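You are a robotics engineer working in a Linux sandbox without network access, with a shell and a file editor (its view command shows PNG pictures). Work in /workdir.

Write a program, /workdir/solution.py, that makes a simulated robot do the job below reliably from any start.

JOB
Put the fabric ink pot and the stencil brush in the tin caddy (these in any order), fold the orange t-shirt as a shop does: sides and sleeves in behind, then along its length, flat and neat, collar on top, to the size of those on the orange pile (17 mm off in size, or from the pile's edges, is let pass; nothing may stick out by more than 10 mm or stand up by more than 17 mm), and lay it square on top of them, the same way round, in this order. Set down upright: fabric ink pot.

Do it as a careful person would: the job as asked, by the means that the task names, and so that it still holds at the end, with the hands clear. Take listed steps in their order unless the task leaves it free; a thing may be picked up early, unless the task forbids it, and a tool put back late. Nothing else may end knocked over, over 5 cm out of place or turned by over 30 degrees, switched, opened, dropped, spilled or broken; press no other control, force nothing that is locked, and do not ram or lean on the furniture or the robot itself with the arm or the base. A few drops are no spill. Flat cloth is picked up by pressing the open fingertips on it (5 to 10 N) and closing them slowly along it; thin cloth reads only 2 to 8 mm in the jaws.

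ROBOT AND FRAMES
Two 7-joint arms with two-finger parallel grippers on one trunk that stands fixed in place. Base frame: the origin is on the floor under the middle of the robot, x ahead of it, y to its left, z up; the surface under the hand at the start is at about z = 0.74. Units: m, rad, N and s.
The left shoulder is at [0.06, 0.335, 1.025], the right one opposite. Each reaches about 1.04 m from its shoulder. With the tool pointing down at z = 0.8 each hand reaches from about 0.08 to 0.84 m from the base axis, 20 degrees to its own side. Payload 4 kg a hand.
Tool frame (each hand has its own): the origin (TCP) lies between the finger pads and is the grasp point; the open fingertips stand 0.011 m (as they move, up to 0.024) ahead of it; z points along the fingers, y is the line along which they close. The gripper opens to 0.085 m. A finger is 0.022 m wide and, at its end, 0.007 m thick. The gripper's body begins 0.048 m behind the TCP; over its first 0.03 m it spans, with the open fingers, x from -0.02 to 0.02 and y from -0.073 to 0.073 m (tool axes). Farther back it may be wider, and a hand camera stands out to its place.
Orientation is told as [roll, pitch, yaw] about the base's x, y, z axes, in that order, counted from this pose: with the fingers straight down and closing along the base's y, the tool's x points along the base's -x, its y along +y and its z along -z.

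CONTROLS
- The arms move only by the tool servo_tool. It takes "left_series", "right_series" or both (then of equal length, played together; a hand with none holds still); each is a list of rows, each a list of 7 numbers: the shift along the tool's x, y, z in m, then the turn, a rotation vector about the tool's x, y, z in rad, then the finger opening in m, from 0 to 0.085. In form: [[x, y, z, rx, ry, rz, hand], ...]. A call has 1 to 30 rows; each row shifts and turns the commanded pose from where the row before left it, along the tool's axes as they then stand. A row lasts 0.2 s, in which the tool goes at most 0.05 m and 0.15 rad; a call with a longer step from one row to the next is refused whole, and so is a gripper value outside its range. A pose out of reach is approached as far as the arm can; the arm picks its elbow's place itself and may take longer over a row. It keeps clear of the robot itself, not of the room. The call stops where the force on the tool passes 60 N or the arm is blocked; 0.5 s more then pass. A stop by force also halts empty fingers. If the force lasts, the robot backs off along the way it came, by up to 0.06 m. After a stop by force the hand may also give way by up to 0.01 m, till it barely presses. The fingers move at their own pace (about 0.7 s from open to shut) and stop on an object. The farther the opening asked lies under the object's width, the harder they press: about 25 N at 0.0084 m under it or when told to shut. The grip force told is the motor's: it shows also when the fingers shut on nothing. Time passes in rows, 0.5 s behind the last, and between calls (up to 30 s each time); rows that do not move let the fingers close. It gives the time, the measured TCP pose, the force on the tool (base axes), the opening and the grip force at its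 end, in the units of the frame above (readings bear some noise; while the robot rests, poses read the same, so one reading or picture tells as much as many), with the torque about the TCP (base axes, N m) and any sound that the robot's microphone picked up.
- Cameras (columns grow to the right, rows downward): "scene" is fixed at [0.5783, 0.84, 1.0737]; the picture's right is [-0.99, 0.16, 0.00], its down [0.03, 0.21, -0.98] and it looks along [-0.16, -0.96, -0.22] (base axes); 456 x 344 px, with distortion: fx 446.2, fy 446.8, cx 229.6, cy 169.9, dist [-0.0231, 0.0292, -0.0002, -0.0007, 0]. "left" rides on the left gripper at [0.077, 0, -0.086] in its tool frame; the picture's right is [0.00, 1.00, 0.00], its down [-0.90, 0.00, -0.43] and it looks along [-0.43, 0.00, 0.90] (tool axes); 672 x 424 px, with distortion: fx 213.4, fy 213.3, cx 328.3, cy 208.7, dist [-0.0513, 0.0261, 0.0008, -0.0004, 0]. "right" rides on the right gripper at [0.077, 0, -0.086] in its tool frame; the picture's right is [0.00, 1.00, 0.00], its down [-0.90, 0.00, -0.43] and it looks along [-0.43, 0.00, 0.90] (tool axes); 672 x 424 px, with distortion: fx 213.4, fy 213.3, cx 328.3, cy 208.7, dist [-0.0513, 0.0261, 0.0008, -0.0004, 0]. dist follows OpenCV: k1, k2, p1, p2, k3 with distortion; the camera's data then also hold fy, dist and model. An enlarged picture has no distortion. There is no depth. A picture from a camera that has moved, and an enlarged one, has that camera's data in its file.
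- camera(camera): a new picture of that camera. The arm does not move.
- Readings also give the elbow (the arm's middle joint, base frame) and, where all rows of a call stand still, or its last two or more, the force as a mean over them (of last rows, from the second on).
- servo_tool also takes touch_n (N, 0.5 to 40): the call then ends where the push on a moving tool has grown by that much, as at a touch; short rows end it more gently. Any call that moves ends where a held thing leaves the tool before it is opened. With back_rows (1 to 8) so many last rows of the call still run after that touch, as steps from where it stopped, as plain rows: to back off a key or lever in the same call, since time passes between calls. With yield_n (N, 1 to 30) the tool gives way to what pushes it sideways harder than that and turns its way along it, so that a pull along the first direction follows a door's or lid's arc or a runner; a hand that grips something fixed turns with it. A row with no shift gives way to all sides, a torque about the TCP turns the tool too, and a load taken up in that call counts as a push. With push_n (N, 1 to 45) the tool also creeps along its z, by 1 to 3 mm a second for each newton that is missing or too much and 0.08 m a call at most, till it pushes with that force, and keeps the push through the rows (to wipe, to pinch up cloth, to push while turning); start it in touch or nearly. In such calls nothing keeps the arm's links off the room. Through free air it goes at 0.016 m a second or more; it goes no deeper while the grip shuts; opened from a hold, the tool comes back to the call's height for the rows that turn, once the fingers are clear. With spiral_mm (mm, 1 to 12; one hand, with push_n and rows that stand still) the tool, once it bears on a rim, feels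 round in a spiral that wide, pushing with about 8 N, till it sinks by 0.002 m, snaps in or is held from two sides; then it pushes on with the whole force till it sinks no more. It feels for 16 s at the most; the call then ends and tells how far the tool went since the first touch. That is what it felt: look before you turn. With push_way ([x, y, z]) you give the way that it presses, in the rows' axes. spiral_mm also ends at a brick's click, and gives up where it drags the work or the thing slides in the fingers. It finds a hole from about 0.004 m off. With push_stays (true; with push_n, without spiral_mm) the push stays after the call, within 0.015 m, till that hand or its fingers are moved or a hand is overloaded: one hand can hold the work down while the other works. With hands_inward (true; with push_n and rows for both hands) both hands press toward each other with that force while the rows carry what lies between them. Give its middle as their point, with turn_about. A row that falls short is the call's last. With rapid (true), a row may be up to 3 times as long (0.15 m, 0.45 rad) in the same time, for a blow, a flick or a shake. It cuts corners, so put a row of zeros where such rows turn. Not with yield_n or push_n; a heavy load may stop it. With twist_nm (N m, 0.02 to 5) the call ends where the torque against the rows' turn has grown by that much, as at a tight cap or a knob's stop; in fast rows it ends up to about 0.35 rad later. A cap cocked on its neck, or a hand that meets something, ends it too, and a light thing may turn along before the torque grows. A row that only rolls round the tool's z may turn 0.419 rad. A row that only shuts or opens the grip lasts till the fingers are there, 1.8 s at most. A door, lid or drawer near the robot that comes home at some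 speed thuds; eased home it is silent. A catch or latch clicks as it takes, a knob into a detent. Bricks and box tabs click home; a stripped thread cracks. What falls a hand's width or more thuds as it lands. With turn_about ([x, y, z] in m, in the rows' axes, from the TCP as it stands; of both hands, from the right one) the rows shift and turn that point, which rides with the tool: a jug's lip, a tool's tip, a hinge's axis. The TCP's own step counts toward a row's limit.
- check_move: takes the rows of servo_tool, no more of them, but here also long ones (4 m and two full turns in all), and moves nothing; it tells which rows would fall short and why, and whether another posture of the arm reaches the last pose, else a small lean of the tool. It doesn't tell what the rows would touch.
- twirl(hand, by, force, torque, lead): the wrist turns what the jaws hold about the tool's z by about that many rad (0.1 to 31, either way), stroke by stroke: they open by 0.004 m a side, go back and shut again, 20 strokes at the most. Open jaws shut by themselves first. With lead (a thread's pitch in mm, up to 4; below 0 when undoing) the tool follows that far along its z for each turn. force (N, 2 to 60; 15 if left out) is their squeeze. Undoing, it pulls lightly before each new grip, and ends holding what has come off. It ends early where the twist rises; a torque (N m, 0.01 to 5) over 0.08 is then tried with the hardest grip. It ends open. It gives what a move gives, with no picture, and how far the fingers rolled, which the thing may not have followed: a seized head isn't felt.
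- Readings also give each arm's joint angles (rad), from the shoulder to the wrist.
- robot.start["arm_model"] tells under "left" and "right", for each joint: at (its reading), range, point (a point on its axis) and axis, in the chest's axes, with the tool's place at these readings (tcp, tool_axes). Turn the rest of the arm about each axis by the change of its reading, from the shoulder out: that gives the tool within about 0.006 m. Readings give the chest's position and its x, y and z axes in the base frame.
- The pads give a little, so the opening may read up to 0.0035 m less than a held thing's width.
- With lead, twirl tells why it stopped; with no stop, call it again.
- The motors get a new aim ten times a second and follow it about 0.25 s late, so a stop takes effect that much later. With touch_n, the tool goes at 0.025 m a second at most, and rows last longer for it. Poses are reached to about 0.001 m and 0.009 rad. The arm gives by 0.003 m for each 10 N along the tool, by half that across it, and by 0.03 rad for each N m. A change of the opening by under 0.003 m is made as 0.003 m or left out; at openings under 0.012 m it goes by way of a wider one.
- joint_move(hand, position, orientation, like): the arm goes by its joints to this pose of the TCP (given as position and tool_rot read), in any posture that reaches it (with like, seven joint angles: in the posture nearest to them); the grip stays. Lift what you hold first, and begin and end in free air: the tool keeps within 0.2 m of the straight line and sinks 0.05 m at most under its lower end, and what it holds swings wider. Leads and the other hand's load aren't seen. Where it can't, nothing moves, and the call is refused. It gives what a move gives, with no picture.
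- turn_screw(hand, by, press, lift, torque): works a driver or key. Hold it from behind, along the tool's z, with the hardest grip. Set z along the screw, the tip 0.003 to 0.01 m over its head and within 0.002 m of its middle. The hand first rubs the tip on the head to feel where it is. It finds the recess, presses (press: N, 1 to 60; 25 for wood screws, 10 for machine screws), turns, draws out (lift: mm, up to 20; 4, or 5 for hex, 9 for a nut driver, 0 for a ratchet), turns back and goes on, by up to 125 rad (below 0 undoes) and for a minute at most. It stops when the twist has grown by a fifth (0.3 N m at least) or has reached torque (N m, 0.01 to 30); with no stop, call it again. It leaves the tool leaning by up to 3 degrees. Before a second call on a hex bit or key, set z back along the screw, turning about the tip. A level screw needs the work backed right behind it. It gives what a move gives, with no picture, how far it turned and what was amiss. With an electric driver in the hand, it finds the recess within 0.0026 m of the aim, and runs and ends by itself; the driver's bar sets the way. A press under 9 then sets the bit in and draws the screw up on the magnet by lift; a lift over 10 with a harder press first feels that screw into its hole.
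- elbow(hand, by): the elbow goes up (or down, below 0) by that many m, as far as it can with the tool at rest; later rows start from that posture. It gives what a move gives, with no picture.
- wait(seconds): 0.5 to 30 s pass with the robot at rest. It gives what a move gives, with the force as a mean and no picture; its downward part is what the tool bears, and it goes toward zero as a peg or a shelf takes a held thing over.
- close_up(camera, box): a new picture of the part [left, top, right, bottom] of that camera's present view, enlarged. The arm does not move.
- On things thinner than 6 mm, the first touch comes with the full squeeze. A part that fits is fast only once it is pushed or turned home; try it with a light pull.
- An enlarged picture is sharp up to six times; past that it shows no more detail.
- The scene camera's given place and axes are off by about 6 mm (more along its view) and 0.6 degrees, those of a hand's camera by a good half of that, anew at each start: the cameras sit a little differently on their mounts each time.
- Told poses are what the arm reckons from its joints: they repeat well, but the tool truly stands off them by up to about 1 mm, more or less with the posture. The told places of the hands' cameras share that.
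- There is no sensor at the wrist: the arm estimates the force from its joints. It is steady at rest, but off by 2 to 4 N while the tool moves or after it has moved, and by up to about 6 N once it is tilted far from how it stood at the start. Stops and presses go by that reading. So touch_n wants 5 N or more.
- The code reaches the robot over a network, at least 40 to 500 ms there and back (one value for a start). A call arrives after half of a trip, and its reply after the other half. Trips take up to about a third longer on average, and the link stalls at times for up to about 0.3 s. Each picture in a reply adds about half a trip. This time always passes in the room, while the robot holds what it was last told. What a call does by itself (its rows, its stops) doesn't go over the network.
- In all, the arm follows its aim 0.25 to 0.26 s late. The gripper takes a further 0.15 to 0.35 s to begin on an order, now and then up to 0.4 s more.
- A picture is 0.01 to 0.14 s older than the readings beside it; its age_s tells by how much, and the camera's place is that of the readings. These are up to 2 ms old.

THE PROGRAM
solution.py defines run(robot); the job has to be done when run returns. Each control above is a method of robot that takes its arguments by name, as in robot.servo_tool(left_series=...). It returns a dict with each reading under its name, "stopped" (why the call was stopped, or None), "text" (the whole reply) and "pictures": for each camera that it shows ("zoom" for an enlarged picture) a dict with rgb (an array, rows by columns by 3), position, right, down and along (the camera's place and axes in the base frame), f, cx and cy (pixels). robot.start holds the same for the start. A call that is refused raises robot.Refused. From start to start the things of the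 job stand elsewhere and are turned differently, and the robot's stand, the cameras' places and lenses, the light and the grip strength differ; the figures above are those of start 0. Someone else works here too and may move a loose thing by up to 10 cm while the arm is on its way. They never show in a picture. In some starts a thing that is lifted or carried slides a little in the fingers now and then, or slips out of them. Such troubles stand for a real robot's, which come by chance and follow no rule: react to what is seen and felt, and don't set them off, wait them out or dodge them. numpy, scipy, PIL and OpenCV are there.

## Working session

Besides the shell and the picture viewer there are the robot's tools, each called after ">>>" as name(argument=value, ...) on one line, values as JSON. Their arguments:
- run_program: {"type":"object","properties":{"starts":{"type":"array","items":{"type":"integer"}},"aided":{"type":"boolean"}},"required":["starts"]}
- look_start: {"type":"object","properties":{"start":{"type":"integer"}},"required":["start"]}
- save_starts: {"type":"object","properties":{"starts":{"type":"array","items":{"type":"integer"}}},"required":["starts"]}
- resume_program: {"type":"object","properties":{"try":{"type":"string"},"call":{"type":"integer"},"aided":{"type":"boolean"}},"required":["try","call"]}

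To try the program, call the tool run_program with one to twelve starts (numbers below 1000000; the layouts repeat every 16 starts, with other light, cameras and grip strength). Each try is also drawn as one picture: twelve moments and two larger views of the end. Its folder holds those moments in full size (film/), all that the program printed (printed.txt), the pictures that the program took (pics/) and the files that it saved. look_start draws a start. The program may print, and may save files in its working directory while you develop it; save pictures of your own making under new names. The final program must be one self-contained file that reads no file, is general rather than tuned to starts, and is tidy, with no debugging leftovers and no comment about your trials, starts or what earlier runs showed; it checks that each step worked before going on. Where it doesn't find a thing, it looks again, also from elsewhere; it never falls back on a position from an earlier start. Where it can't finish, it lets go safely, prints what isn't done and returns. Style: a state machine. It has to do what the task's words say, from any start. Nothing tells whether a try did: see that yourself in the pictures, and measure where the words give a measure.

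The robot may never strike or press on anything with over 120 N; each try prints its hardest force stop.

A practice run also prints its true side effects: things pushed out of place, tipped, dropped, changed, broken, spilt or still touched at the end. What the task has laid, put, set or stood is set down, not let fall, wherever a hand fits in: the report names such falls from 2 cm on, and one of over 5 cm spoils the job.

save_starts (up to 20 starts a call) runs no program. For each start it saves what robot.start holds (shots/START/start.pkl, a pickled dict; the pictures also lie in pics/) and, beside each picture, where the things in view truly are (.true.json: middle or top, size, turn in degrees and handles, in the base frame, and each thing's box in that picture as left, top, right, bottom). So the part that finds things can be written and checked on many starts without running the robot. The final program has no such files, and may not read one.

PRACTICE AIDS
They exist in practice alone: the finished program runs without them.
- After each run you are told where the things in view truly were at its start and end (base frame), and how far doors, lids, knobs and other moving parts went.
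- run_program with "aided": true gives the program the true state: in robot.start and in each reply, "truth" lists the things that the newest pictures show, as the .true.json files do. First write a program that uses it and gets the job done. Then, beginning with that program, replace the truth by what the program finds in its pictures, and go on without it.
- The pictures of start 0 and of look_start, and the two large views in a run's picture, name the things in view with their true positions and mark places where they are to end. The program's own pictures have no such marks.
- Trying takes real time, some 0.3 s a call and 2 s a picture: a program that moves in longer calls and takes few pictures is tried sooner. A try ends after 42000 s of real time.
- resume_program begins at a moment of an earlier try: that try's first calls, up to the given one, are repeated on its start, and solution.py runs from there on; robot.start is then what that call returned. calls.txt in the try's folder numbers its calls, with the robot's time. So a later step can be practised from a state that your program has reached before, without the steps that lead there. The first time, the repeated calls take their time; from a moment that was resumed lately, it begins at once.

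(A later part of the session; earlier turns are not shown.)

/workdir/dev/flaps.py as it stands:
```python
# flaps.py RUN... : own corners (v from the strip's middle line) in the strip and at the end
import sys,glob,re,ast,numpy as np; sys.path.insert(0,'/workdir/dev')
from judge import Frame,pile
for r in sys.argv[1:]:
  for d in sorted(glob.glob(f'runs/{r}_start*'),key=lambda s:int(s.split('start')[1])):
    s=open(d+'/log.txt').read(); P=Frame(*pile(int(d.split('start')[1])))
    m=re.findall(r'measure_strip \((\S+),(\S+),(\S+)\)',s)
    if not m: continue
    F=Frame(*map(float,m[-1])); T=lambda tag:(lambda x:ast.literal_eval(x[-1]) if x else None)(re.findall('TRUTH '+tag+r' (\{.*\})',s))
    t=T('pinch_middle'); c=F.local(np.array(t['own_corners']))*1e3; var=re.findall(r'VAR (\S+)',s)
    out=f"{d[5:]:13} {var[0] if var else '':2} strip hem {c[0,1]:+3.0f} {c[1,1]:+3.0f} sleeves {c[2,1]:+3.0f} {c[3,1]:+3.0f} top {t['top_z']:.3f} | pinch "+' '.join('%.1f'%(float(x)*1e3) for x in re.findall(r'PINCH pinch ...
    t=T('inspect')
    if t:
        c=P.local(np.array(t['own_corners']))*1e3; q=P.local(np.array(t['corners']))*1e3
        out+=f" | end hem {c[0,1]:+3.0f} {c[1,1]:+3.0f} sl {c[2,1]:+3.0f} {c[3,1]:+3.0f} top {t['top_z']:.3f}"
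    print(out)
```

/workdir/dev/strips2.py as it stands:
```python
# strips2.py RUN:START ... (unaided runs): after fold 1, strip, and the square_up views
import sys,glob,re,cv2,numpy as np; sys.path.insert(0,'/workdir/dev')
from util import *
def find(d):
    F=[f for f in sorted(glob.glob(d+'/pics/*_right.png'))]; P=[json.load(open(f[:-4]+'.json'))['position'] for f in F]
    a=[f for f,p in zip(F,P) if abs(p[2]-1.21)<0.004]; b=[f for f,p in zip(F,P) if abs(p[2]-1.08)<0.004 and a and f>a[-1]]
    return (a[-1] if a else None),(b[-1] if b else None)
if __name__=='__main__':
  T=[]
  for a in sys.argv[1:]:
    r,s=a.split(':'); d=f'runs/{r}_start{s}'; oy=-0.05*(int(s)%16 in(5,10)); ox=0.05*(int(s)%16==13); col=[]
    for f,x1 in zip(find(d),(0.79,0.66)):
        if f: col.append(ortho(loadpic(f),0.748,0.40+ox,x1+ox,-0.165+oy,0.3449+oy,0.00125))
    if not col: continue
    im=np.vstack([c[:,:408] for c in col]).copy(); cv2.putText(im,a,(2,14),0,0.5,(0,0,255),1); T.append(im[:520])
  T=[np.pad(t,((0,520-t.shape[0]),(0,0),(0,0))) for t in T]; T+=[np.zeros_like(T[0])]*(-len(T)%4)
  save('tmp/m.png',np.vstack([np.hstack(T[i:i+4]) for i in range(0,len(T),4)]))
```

>>> run_program(starts=[400,401,402,403,404,405,406,407,408,409,410,411], aided=true)

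```text
start 400: the program ran to its end; ended at 321 s after 131 calls; force stops 0; side effects: none; picture: runs/039_start400/film.png
truly, at the start (base frame, m): fabric ink pot middle [0.51, -0.214, 0.766], turned -98.0 degrees; tin caddy top [0.735, -0.365, 0.743], turned -90.0 degrees; stencil brush middle [0.545, 0.254, 0.787], turned -113.0 degrees; orange t-shirt middle [0.646, -0.005, 0.742], its own corners (two of the hem, then the upper outer ends) [[0.415, 0.161, 0.742], [0.415, -0.172, 0.742], [0.761, -0.258, 0.743], [0.761, 0.247, 0.743]], the middle of its top edge [0.849, -0.005, 0.742], 100% lying open; folded orange t-shirt middle [0.536, -0.36, 0.771], turned -89.0 degrees; folded orange t-shirt middle [0.535, -0.368, 0.75], turned -91.0 degrees; tin caddy middle [0.735, -0.365, 0.755], turned -90.0 degrees
truly, at the end (base frame, m): fabric ink pot middle [0.754, -0.397, 0.77], turned 173.0 degrees; tin caddy top [0.735, -0.365, 0.743], turned -90.0 degrees; stencil brush middle [0.756, -0.327, 0.791], turned -28.0 degrees; orange t-shirt middle [0.52, -0.364, 0.795], its own corners (two of the hem, then the upper outer ends) [[0.606, -0.325, 0.786], [0.591, -0.413, 0.784], [0.585, -0.312, 0.804], [0.561, -0.408, 0.799]], the middle of its top edge [0.642, -0.361, 0.783], 29% lying open; folded orange t-shirt middle [0.536, -0.36, 0.771], turned -89.0 degrees; folded orange t-shirt middle [0.535, -0.368, 0.75], turned -91.0 degrees; tin caddy middle [0.735, -0.365, 0.755], turned -90.0 degrees
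The job is done.

start 401: the program ran to its end; ended at 344 s after 138 calls; force stops 0; side effects: none; picture: runs/039_start401/film.png
truly, at the start (base frame, m): fabric ink pot middle [0.573, -0.209, 0.766], turned -89.0 degrees; tin caddy top [0.735, -0.365, 0.743], turned -90.0 degrees; stencil brush middle [0.595, 0.273, 0.787], turned -57.0 degrees; orange t-shirt middle [0.646, -0.005, 0.742], its own corners (two of the hem, then the upper outer ends) [[0.415, 0.161, 0.742], [0.415, -0.172, 0.742], [0.761, -0.258, 0.743], [0.761, 0.247, 0.743]], the middle of its top edge [0.849, -0.005, 0.742], 100% lying open; folded orange t-shirt middle [0.536, -0.36, 0.771], turned -89.0 degrees; folded orange t-shirt middle [0.535, -0.368, 0.75], turned -91.0 degrees; tin caddy middle [0.735, -0.365, 0.755], turned -90.0 degrees; checked napkin middle [0.607, 0.469, 0.76], its own corners [[0.706, 0.527, 0.741], [0.653, 0.406, 0.741], [0.652, 0.416, 0.756], [0.493, 0.545, 0.741]], 28% lying open
truly, at the end (base frame, m): fabric ink pot middle [0.754, -0.397, 0.77], turned 66.0 degrees; tin caddy top [0.735, -0.365, 0.743], turned -90.0 degrees; stencil brush middle [0.758, -0.327, 0.791], turned 139.0 degrees; orange t-shirt middle [0.522, -0.357, 0.795], its own corners (two of the hem, then the upper outer ends) [[0.603, -0.279, 0.786], [0.613, -0.415, 0.786], [0.582, -0.316, 0.795], [0.582, -0.376, 0.787]], the middle of its top edge [0.644, -0.354, 0.783], 30% lying open; folded orange t-shirt middle [0.536, -0.36, 0.771], turned -89.0 degrees; folded orange t-shirt middle [0.535, -0.368, 0.75], turned -91.0 degrees; tin caddy middle [0.735, -0.365, 0.755], turned -90.0 degrees
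inspect: the t-shirt stands out over the pile
Not done: lay it square on the pile.

start 402: the program ran to its end; ended at 245 s after 96 calls; force stops 0; side effects: none; picture: runs/039_start402/film.png
truly, at the start (base frame, m): fabric ink pot middle [0.564, -0.206, 0.766], turned -87.0 degrees; tin caddy top [0.735, -0.365, 0.743], turned -90.0 degrees; stencil brush middle [0.5, 0.181, 0.787], turned -96.0 degrees; orange t-shirt middle [0.646, -0.005, 0.742], its own corners (two of the hem, then the upper outer ends) [[0.415, 0.162, 0.742], [0.415, -0.171, 0.742], [0.761, -0.257, 0.743], [0.761, 0.247, 0.743]], the middle of its top edge [0.849, -0.005, 0.742], 100% lying open; folded orange t-shirt middle [0.536, -0.36, 0.771], turned -89.0 degrees; folded orange t-shirt middle [0.535, -0.368, 0.75], turned -91.0 degrees; tin caddy middle [0.735, -0.365, 0.755], turned -90.0 degrees
truly, at the end (base frame, m): fabric ink pot middle [0.753, -0.393, 0.77], turned -177.0 degrees; tin caddy top [0.735, -0.365, 0.743], turned -90.0 degrees; stencil brush middle [0.758, -0.327, 0.791], turned -146.0 degrees; orange t-shirt middle [0.519, -0.359, 0.793], its own corners (two of the hem, then the upper outer ends) [[0.605, -0.319, 0.787], [0.605, -0.403, 0.785], [0.577, -0.305, 0.798], [0.574, -0.39, 0.792]], the middle of its top edge [0.64, -0.357, 0.783], 29% lying open; folded orange t-shirt middle [0.536, -0.36, 0.771], turned -89.0 degrees; folded orange t-shirt middle [0.535, -0.368, 0.75], turned -91.0 degrees; tin caddy middle [0.735, -0.365, 0.755], turned -90.0 degrees; checked napkin middle [0.607, 0.469, 0.76], its own corners [[0.706, 0.527, 0.741], [0.652, 0.406, 0.741], [0.652, 0.416, 0.756], [0.493, 0.545, 0.741]], 28%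 lying open
The job is done.

start 403: the program ran to its end; ended at 288 s after 114 calls; force stops 0; side effects: none; picture: runs/039_start403/film.png
truly, at the start (base frame, m): fabric ink pot middle [0.559, -0.208, 0.766], turned -77.0 degrees; tin caddy top [0.735, -0.365, 0.743], turned -90.0 degrees; stencil brush middle [0.562, 0.296, 0.752], turned 133.0 degrees; orange t-shirt middle [0.646, -0.005, 0.742], its own corners (two of the hem, then the upper outer ends) [[0.415, 0.162, 0.742], [0.415, -0.171, 0.742], [0.761, -0.257, 0.743], [0.761, 0.247, 0.743]], the middle of its top edge [0.849, -0.005, 0.742], 100% lying open; folded orange t-shirt middle [0.536, -0.36, 0.771], turned -89.0 degrees; folded orange t-shirt middle [0.535, -0.368, 0.75], turned -91.0 degrees; checked napkin middle [0.607, 0.469, 0.76], its own corners [[0.706, 0.527, 0.741], [0.652, 0.406, 0.741], [0.652, 0.416, 0.756], [0.493, 0.545, 0.741]], 28% lying open; tin caddy middle [0.735, -0.365, 0.755], turned -90.0 degrees
truly, at the end (base frame, m): fabric ink pot middle [0.759, -0.405, 0.77], turned -166.0 degrees; tin caddy top [0.735, -0.365, 0.743], turned -90.0 degrees; stencil brush middle [0.733, -0.334, 0.756], turned -53.0 degrees; orange t-shirt middle [0.524, -0.359, 0.793], its own corners (two of the hem, then the upper outer ends) [[0.608, -0.276, 0.786], [0.612, -0.391, 0.786], [0.599, -0.317, 0.79], [0.583, -0.393, 0.796]], the middle of its top edge [0.643, -0.356, 0.783], 29% lying open; folded orange t-shirt middle [0.536, -0.36, 0.771], turned -89.0 degrees; folded orange t-shirt middle [0.535, -0.368, 0.75], turned -91.0 degrees; tin caddy middle [0.735, -0.365, 0.755], turned -90.0 degrees
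inspect: the t-shirt stands out over the pile
Not done: lay it square on the pile.

start 404: the program ran to its end; ended at 275 s after 103 calls; force stops 0; side effects: none; picture: runs/039_start404/film.png
truly, at the start (base frame, m): fabric ink pot middle [0.506, -0.214, 0.766], turned -80.0 degrees; tin caddy top [0.735, -0.365, 0.743], turned -90.0 degrees; stencil brush middle [0.465, 0.197, 0.787], turned -119.0 degrees; orange t-shirt middle [0.646, -0.005, 0.742], its own corners (two of the hem, then the upper outer ends) [[0.415, 0.162, 0.742], [0.415, -0.171, 0.742], [0.761, -0.257, 0.743], [0.761, 0.247, 0.743]], the middle of its top edge [0.849, -0.005, 0.742], 100% lying open; folded orange t-shirt middle [0.536, -0.36, 0.771], turned -89.0 degrees; folded orange t-shirt middle [0.535, -0.368, 0.75], turned -91.0 degrees; tin caddy middle [0.735, -0.365, 0.755], turned -90.0 degrees
truly, at the end (base frame, m): fabric ink pot middle [0.754, -0.398, 0.77], turned -171.0 degrees; tin caddy top [0.735, -0.365, 0.743], turned -90.0 degrees; stencil brush middle [0.759, -0.326, 0.791], turned -170.0 degrees; orange t-shirt middle [0.521, -0.354, 0.797], its own corners (two of the hem, then the upper outer ends) [[0.59, -0.304, 0.784], [0.608, -0.408, 0.785], [0.576, -0.302, 0.803], [0.598, -0.345, 0.783]], the middle of its top edge [0.636, -0.355, 0.783], 29% lying open; folded orange t-shirt middle [0.536, -0.36, 0.771], turned -89.0 degrees; folded orange t-shirt middle [0.535, -0.368, 0.75], turned -91.0 degrees; tin caddy middle [0.735, -0.365, 0.755], turned -90.0 degrees; checked napkin middle [0.607, 0.469, 0.76], its own corners [[0.706, 0.527, 0.741], [0.652, 0.406, 0.741], [0.652, 0.416, 0.756], [0.493, 0.545, 0.741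]], 28% lying open
inspect: the t-shirt stands out over the pile
Not done: lay it square on the pile.

start 405: the program ran to its end; ended at 253 s after 93 calls; force stops 0; side effects: none; picture: runs/039_start405/film.png
truly, at the start (base frame, m): fabric ink pot middle [0.499, -0.257, 0.766], turned -91.0 degrees; tin caddy top [0.735, -0.415, 0.743], turned -90.0 degrees; stencil brush middle [0.542, 0.18, 0.787], turned -120.0 degrees; orange t-shirt middle [0.646, -0.055, 0.742], its own corners (two of the hem, then the upper outer ends) [[0.415, 0.111, 0.742], [0.415, -0.222, 0.742], [0.761, -0.308, 0.743], [0.761, 0.197, 0.743]], the middle of its top edge [0.849, -0.055, 0.742], 100% lying open; folded orange t-shirt middle [0.536, -0.41, 0.771], turned -89.0 degrees; folded orange t-shirt middle [0.535, -0.418, 0.75], turned -91.0 degrees; tin caddy middle [0.735, -0.415, 0.755], turned -90.0 degrees; checked napkin middle [0.607, 0.419, 0.76], its own corners [[0.706, 0.477, 0.741], [0.653, 0.356, 0.741], [0.652, 0.366, 0.756], [0.493, 0.495, 0.741]], 28% lying open
truly, at the end (base frame, m): fabric ink pot middle [0.754, -0.448, 0.77], turned 177.0 degrees; tin caddy top [0.735, -0.415, 0.743], turned -90.0 degrees; stencil brush middle [0.758, -0.378, 0.791], turned -167.0 degrees; orange t-shirt middle [0.525, -0.41, 0.796], its own corners (two of the hem, then the upper outer ends) [[0.612, -0.362, 0.783], [0.605, -0.46, 0.786], [0.584, -0.357, 0.795], [0.583, -0.455, 0.794]], the middle of its top edge [0.647, -0.416, 0.783], 29% lying open; folded orange t-shirt middle [0.536, -0.41, 0.771], turned -89.0 degrees; folded orange t-shirt middle [0.535, -0.418, 0.75], turned -91.0 degrees; tin caddy middle [0.735, -0.415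, 0.755], turned -90.0 degrees; checked napkin middle [0.607, 0.419, 0.76], its own corners [[0.706, 0.477, 0.741], [0.653, 0.356, 0.741], [0.652, 0.366, 0.756], [0.493, 0.495, 0.741]], 28% lying open
The job is done.

start 406: the program ran to its end; ended at 286 s after 115 calls; force stops 0; side effects: none; picture: runs/039_start406/film.png
truly, at the start (base frame, m): fabric ink pot middle [0.48, -0.205, 0.766], turned -82.0 degrees; tin caddy top [0.735, -0.365, 0.743], turned -90.0 degrees; stencil brush middle [0.587, 0.258, 0.787], turned -116.0 degrees; orange t-shirt middle [0.646, -0.005, 0.742], its own corners (two of the hem, then the upper outer ends) [[0.415, 0.162, 0.742], [0.415, -0.171, 0.742], [0.761, -0.257, 0.743], [0.761, 0.247, 0.743]], the middle of its top edge [0.849, -0.005, 0.742], 100% lying open; folded orange t-shirt middle [0.536, -0.36, 0.771], turned -89.0 degrees; folded orange t-shirt middle [0.535, -0.368, 0.75], turned -91.0 degrees; tin caddy middle [0.735, -0.365, 0.755], turned -90.0 degrees
truly, at the end (base frame, m): fabric ink pot middle [0.755, -0.397, 0.77], turned -170.0 degrees; tin caddy top [0.735, -0.365, 0.743], turned -90.0 degrees; stencil brush middle [0.758, -0.326, 0.791], turned 81.0 degrees; orange t-shirt middle [0.519, -0.353, 0.795], its own corners (two of the hem, then the upper outer ends) [[0.59, -0.279, 0.787], [0.604, -0.401, 0.785], [0.583, -0.304, 0.795], [0.584, -0.374, 0.789]], the middle of its top edge [0.638, -0.351, 0.783], 29% lying open; folded orange t-shirt middle [0.536, -0.36, 0.771], turned -89.0 degrees; folded orange t-shirt middle [0.535, -0.368, 0.75], turned -91.0 degrees; tin caddy middle [0.735, -0.365, 0.755], turned -90.0 degrees
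The job is done.

start 407: the program ran to its end; ended at 262 s after 99 calls; force stops 0; side effects: none; picture: runs/039_start407/film.png
truly, at the start (base frame, m): fabric ink pot middle [0.48, -0.207, 0.766], turned -101.0 degrees; tin caddy top [0.735, -0.365, 0.743], turned -90.0 degrees; stencil brush middle [0.573, 0.186, 0.787], turned -126.0 degrees; orange t-shirt middle [0.646, -0.005, 0.742], its own corners (two of the hem, then the upper outer ends) [[0.415, 0.162, 0.742], [0.415, -0.171, 0.742], [0.761, -0.257, 0.743], [0.761, 0.247, 0.743]], the middle of its top edge [0.849, -0.005, 0.742], 100% lying open; folded orange t-shirt middle [0.536, -0.36, 0.771], turned -89.0 degrees; folded orange t-shirt middle [0.535, -0.368, 0.75], turned -91.0 degrees; tin caddy middle [0.735, -0.365, 0.755], turned -90.0 degrees
truly, at the end (base frame, m): fabric ink pot middle [0.753, -0.398, 0.77], turned 168.0 degrees; tin caddy top [0.735, -0.365, 0.743], turned -90.0 degrees; stencil brush middle [0.759, -0.325, 0.791], turned -169.0 degrees; orange t-shirt middle [0.524, -0.357, 0.794], its own corners (two of the hem, then the upper outer ends) [[0.615, -0.297, 0.786], [0.615, -0.401, 0.786], [0.58, -0.3, 0.796], [0.585, -0.382, 0.787]], the middle of its top edge [0.645, -0.367, 0.783], 29% lying open; folded orange t-shirt middle [0.536, -0.36, 0.771], turned -89.0 degrees; folded orange t-shirt middle [0.535, -0.368, 0.75], turned -91.0 degrees; tin caddy middle [0.735, -0.365, 0.755], turned -90.0 degrees; checked napkin middle [0.607, 0.469, 0.76], its own corners [[0.706, 0.527, 0.741], [0.652, 0.406, 0.741], [0.652, 0.416, 0.756], [0.493, 0.545, 0.741]], 28% lying open
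The job is done.

start 408: the program ran to its end; ended at 294 s after 113 calls; force stops 0; side effects: none; picture: runs/039_start408/film.png
truly, at the start (base frame, m): fabric ink pot middle [0.526, -0.217, 0.766], turned -81.0 degrees; tin caddy top [0.735, -0.365, 0.743], turned -90.0 degrees; stencil brush middle [0.608, 0.306, 0.752], turned 137.0 degrees; orange t-shirt middle [0.646, -0.005, 0.742], its own corners (two of the hem, then the upper outer ends) [[0.415, 0.162, 0.742], [0.415, -0.171, 0.742], [0.761, -0.257, 0.743], [0.761, 0.247, 0.743]], the middle of its top edge [0.849, -0.005, 0.742], 100% lying open; folded orange t-shirt middle [0.53, -0.359, 0.771], turned -90.0 degrees; folded orange t-shirt middle [0.529, -0.368, 0.75], turned -93.0 degrees; tin caddy middle [0.735, -0.365, 0.755], turned -90.0 degrees; checked napkin middle [0.607, 0.469, 0.76], its own corners [[0.706, 0.527, 0.741], [0.652, 0.406, 0.741], [0.652, 0.416, 0.756], [0.493, 0.545, 0.741]], 28% lying open
truly, at the end (base frame, m): fabric ink pot middle [0.756, -0.398, 0.77], turned -171.0 degrees; tin caddy top [0.735, -0.365, 0.743], turned -90.0 degrees; stencil brush middle [0.737, -0.334, 0.756], turned -52.0 degrees; orange t-shirt middle [0.513, -0.356, 0.796], its own corners (two of the hem, then the upper outer ends) [[0.568, -0.283, 0.79], [0.596, -0.4, 0.785], [0.581, -0.3, 0.799], [0.575, -0.402, 0.792]], the middle of its top edge [0.64, -0.359, 0.783], 30% lying open; folded orange t-shirt middle [0.53, -0.359, 0.771], turned -90.0 degrees; folded orange t-shirt middle [0.529, -0.368, 0.75], turned -93.0 degrees; tin caddy middle [0.735, -0.365, 0.755], turned -90.0 degrees; checked napkin middle [0.607, 0.469, 0.76], its own corners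 [[0.706, 0.527, 0.741], [0.652, 0.406, 0.741], [0.652, 0.416, 0.756], [0.493, 0.545, 0.741]], 28% lying open
The job is done.

start 409: the program ran to its end; ended at 320 s after 110 calls; force stops 0; side effects: none; picture: runs/039_start409/film.png
truly, at the start (base frame, m): fabric ink pot middle [0.559, -0.206, 0.766], turned -86.0 degrees; tin caddy top [0.735, -0.365, 0.743], turned -90.0 degrees; stencil brush middle [0.61, 0.287, 0.752], turned -83.0 degrees; orange t-shirt middle [0.646, -0.005, 0.742], its own corners (two of the hem, then the upper outer ends) [[0.415, 0.161, 0.742], [0.415, -0.172, 0.742], [0.761, -0.258, 0.743], [0.761, 0.247, 0.743]], the middle of its top edge [0.849, -0.005, 0.742], 100% lying open; folded orange t-shirt middle [0.536, -0.36, 0.771], turned -89.0 degrees; folded orange t-shirt middle [0.535, -0.368, 0.75], turned -91.0 degrees; tin caddy middle [0.735, -0.365, 0.755], turned -90.0 degrees; checked napkin middle [0.607, 0.469, 0.76], its own corners [[0.706, 0.527, 0.741], [0.653, 0.406, 0.741], [0.652, 0.416, 0.756], [0.493, 0.545, 0.741]], 28% lying open
truly, at the end (base frame, m): fabric ink pot middle [0.755, -0.402, 0.77], turned -179.0 degrees; tin caddy top [0.735, -0.365, 0.743], turned -90.0 degrees; stencil brush middle [0.736, -0.331, 0.756], turned 129.0 degrees; orange t-shirt middle [0.526, -0.36, 0.795], its own corners (two of the hem, then the upper outer ends) [[0.615, -0.334, 0.787], [0.617, -0.406, 0.785], [0.582, -0.312, 0.805], [0.572, -0.383, 0.788]], the middle of its top edge [0.646, -0.361, 0.783], 30% lying open; folded orange t-shirt middle [0.536, -0.36, 0.771], turned -89.0 degrees; folded orange t-shirt middle [0.535, -0.368, 0.75], turned -91.0 degrees; tin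 caddy middle [0.735, -0.365, 0.755], turned -90.0 degrees
The job is done.

start 410: the program ran to its end; ended at 243 s after 93 calls; force stops 0; side effects: none; picture: runs/039_start410/film.png
truly, at the start (base frame, m): fabric ink pot middle [0.493, -0.269, 0.766], turned -91.0 degrees; tin caddy top [0.735, -0.415, 0.743], turned -90.0 degrees; stencil brush middle [0.478, 0.168, 0.787], turned -58.0 degrees; orange t-shirt middle [0.646, -0.055, 0.742], its own corners (two of the hem, then the upper outer ends) [[0.415, 0.112, 0.742], [0.415, -0.221, 0.742], [0.761, -0.307, 0.743], [0.761, 0.197, 0.743]], the middle of its top edge [0.849, -0.055, 0.742], 100% lying open; folded orange t-shirt middle [0.536, -0.41, 0.771], turned -89.0 degrees; folded orange t-shirt middle [0.535, -0.418, 0.75], turned -91.0 degrees; tin caddy middle [0.735, -0.415, 0.755], turned -90.0 degrees
truly, at the end (base frame, m): fabric ink pot middle [0.755, -0.448, 0.77], turned 179.0 degrees; tin caddy top [0.735, -0.415, 0.743], turned -90.0 degrees; stencil brush middle [0.758, -0.377, 0.791], turned -108.0 degrees; orange t-shirt middle [0.522, -0.407, 0.795], its own corners (two of the hem, then the upper outer ends) [[0.59, -0.337, 0.785], [0.608, -0.454, 0.783], [0.583, -0.363, 0.799], [0.588, -0.437, 0.79]], the middle of its top edge [0.644, -0.402, 0.783], 29% lying open; folded orange t-shirt middle [0.539, -0.417, 0.771], turned -95.0 degrees; folded orange t-shirt middle [0.535, -0.419, 0.75], turned -91.0 degrees; tin caddy middle [0.735, -0.415, 0.755], turned -90.0 degrees; checked napkin middle [0.607, 0.419, 0.76], its own corners [[0.706, 0.477, 0.741], [0.652, 0.356, 0.741], [0.652, 0.366, 0.756], [0.493, 0.495, 0.741]], 28% lying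 open
The job is done.

start 411: the program ran to its end; ended at 279 s after 93 calls; force stops 0; side effects: none; picture: runs/039_start411/film.png
truly, at the start (base frame, m): fabric ink pot middle [0.54, -0.206, 0.766], turned -71.0 degrees; tin caddy top [0.735, -0.365, 0.743], turned -90.0 degrees; stencil brush middle [0.565, 0.238, 0.787], turned -105.0 degrees; orange t-shirt middle [0.646, -0.005, 0.742], its own corners (two of the hem, then the upper outer ends) [[0.415, 0.162, 0.742], [0.415, -0.171, 0.742], [0.761, -0.257, 0.743], [0.761, 0.247, 0.743]], the middle of its top edge [0.849, -0.005, 0.742], 100% lying open; folded orange t-shirt middle [0.536, -0.36, 0.771], turned -89.0 degrees; folded orange t-shirt middle [0.535, -0.368, 0.75], turned -91.0 degrees
truly, at the end (base frame, m): fabric ink pot middle [0.756, -0.399, 0.77], turned -163.0 degrees; tin caddy top [0.735, -0.365, 0.743], turned -90.0 degrees; stencil brush middle [0.758, -0.329, 0.791], turned -154.0 degrees; orange t-shirt middle [0.526, -0.36, 0.795], its own corners (two of the hem, then the upper outer ends) [[0.621, -0.306, 0.787], [0.61, -0.414, 0.785], [0.584, -0.317, 0.797], [0.584, -0.402, 0.798]], the middle of its top edge [0.645, -0.357, 0.783], 30% lying open; folded orange t-shirt middle [0.536, -0.36, 0.771], turned -89.0 degrees; folded orange t-shirt middle [0.535, -0.368, 0.75], turned -91.0 degrees; tin caddy middle [0.735, -0.365, 0.755], turned -90.0 degrees
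The job is done.
```

```bash
cd /workdir; python3 dev/memo.py 039 | head -12; python3 dev/flaps.py 039; python3 dev/judge.py 039 | cut -c1-66
```

```text
039_start400   strip sh   81   82 mid   83   91 hem   91   96 len 433 | final   94   98 W  193 neck v  -3 tipd  -4 lays 0 | dL +14 dR +16
039_start401   strip sh   79   85 mid   84   93 hem   95  102 len 434 | final  106  100 W  207 neck v  +3 tipd  -5 lays 0 | dL +27 dR +15
039_start402   strip sh   87   80 mid   93   85 hem   99   90 len 430 | final   98   99 W  198 neck v  +2 tipd -10 lays 0 | dL +11 dR +19
039_start403   strip sh   80   76 mid   86   84 hem   93   95 len 437 | final   99  102 W  201 neck v  +3 tipd  -9 lays 0 | dL +19 dR +26
039_start404   strip sh   81   79 mid   80   84 hem   91   94 len 437 | final  109   96 W  206 neck v  +3 tipd -11 lays 0 | dL +28 dR +17
039_start405   strip sh   80   80 mid   85   85 hem   91   91 len 438 | final  101   88 W  189 neck v  -8 tipd  -1 lays 0 | dL +22 dR  +8
039_start406   strip sh   80   75 mid   84   83 hem   97   94 len 433 | final  102  100 W  202 neck v  +9 tipd -10 lays 0 | dL +22 dR +25
039_start407   strip sh   81   71 mid   89   77 hem   94   88 len 433 | final  111   87 W  198 neck v  -8 tipd  -2 lays 0 | dL +30 dR +15
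039_start408   strip sh   83   74 mid   85   79 hem   91   90 len 437 | final   93   87 W  180 neck v  +0 tipd  -7 lays 0 | dL +10 dR +13
039_start409   strip sh   79   88 mid   87   94 hem   96  100 len 436 | final  101   96 W  197 neck v  -4 tipd  +1 lays 0 | dL +22 dR  +8
039_start410   strip sh   72   87 mid   81   95 hem   88  101 len 435 | final   92  102 W  194 neck v  +6 tipd  -3 lays 0 | dL +20 dR +15
039_start411   strip sh   75   82 mid   82   94 hem   90   99 len 434 | final   98  102 W  200 neck v  +0 tipd  -3 lays 0 | dL +22 dR +19
039_start400  base strip hem +40 -31 sleeves +58 -74 top 0.765 | pinch 7.6 7.1 | end hem +34 -54 sl +47 -48 top 0.815
039_start401  fast strip hem +50 -41 sleeves +53 -67 top 0.768 | pinch 7.2 7.2 | end hem +80 -56 sl +43 -17 top 0.821
039_start402  base strip hem +42 -25 sleeves +55 -64 top 0.765 | pinch 8.8 7.3 | end hem +40 -44 sl +54 -31 top 0.812
039_start403  fast strip hem +32 -37 sleeves +55 -80 top 0.765 | pinch 5.5 6.1 | end hem +83 -32 sl +42 -34 top 0.818
039_start404  base strip hem +47 -37 sleeves +58 -75 top 0.768 | pinch 8.8 8.8 | end hem +55 -49 sl +57 +14 top 0.824
039_start405  fast strip hem +26 -38 sleeves +55 -72 top 0.763 | pinch 8.0 8.8 | end hem +47 -51 sl +52 -46 top 0.817
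039_start406  base strip hem +47 -38 sleeves +55 -75 top 0.765 | pinch 6.5 6.5 | end hem +80 -42 sl +55 -15 top 0.823
039_start407  fast strip hem +28 -33 sleeves +58 -69 top 0.766 | pinch 8.8 6.4 | end hem +62 -42 sl +59 -23 top 0.816
039_start408  base strip hem +34 -31 sleeves +60 -74 top 0.765 | pinch 7.5 8.8 | end hem +76 -41 sl +59 -43 top 0.824
039_start409  fast strip hem +49 -34 sleeves +53 -67 top 0.764 | pinch 7.5 7.2 | end hem +25 -47 sl +47 -24 top 0.815
039_start410  base strip hem +45 -29 sleeves +49 -74 top 0.764 | pinch 7.8 8.1 | end hem +72 -45 sl +46 -28 top 0.822
039_start411  fast strip hem +42 -46 sleeves +67 -78 top 0.763 | pinch 7.0 7.4 | end hem +53 -55 sl +42 -43 top 0.820
039_start400       outline L  -3 R +13 far  +2 near  +7 size 199x2
039_start401       outline L +16 R  +3 far  +5 near  +3 size 208x2
039_start402       outline L  +6 R  +4 far  +4 near  +5 size 199x2
039_start403       outline L +12 R  +5 far  +3 near  +4 size 206x2
039_start404       outline L +20 R  +1 far  +2 near  +2 size 209x2
039_start405       outline L  +1 R  +3 far  +7 near  -5 size 193x2
039_start406       outline L +17 R  -3 far  +1 near  +8 size 203x2
039_start407       outline L  +8 R  +1 far  +3 near  -3 size 198x2
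039_start408       outline L  +5 R  +1 far  +7 near  +0 size 195x2
039_start409       outline L  +2 R  +6 far  +7 near  -0 size 197x2
039_start410       outline L  +7 R  +2 far  +4 near  +3 size 198x2
039_start411       outline L  +3 R  +8 far  +4 near  -0 size 201x2
numpy/lib/_function_base_impl.py:3065: RuntimeWarning: invalid value encountered in divide
  c /= stddev[:, None]
numpy/lib/_function_base_impl.py:3066: RuntimeWarning: invalid value encountered in divide
  c /= stddev[None, :]
```

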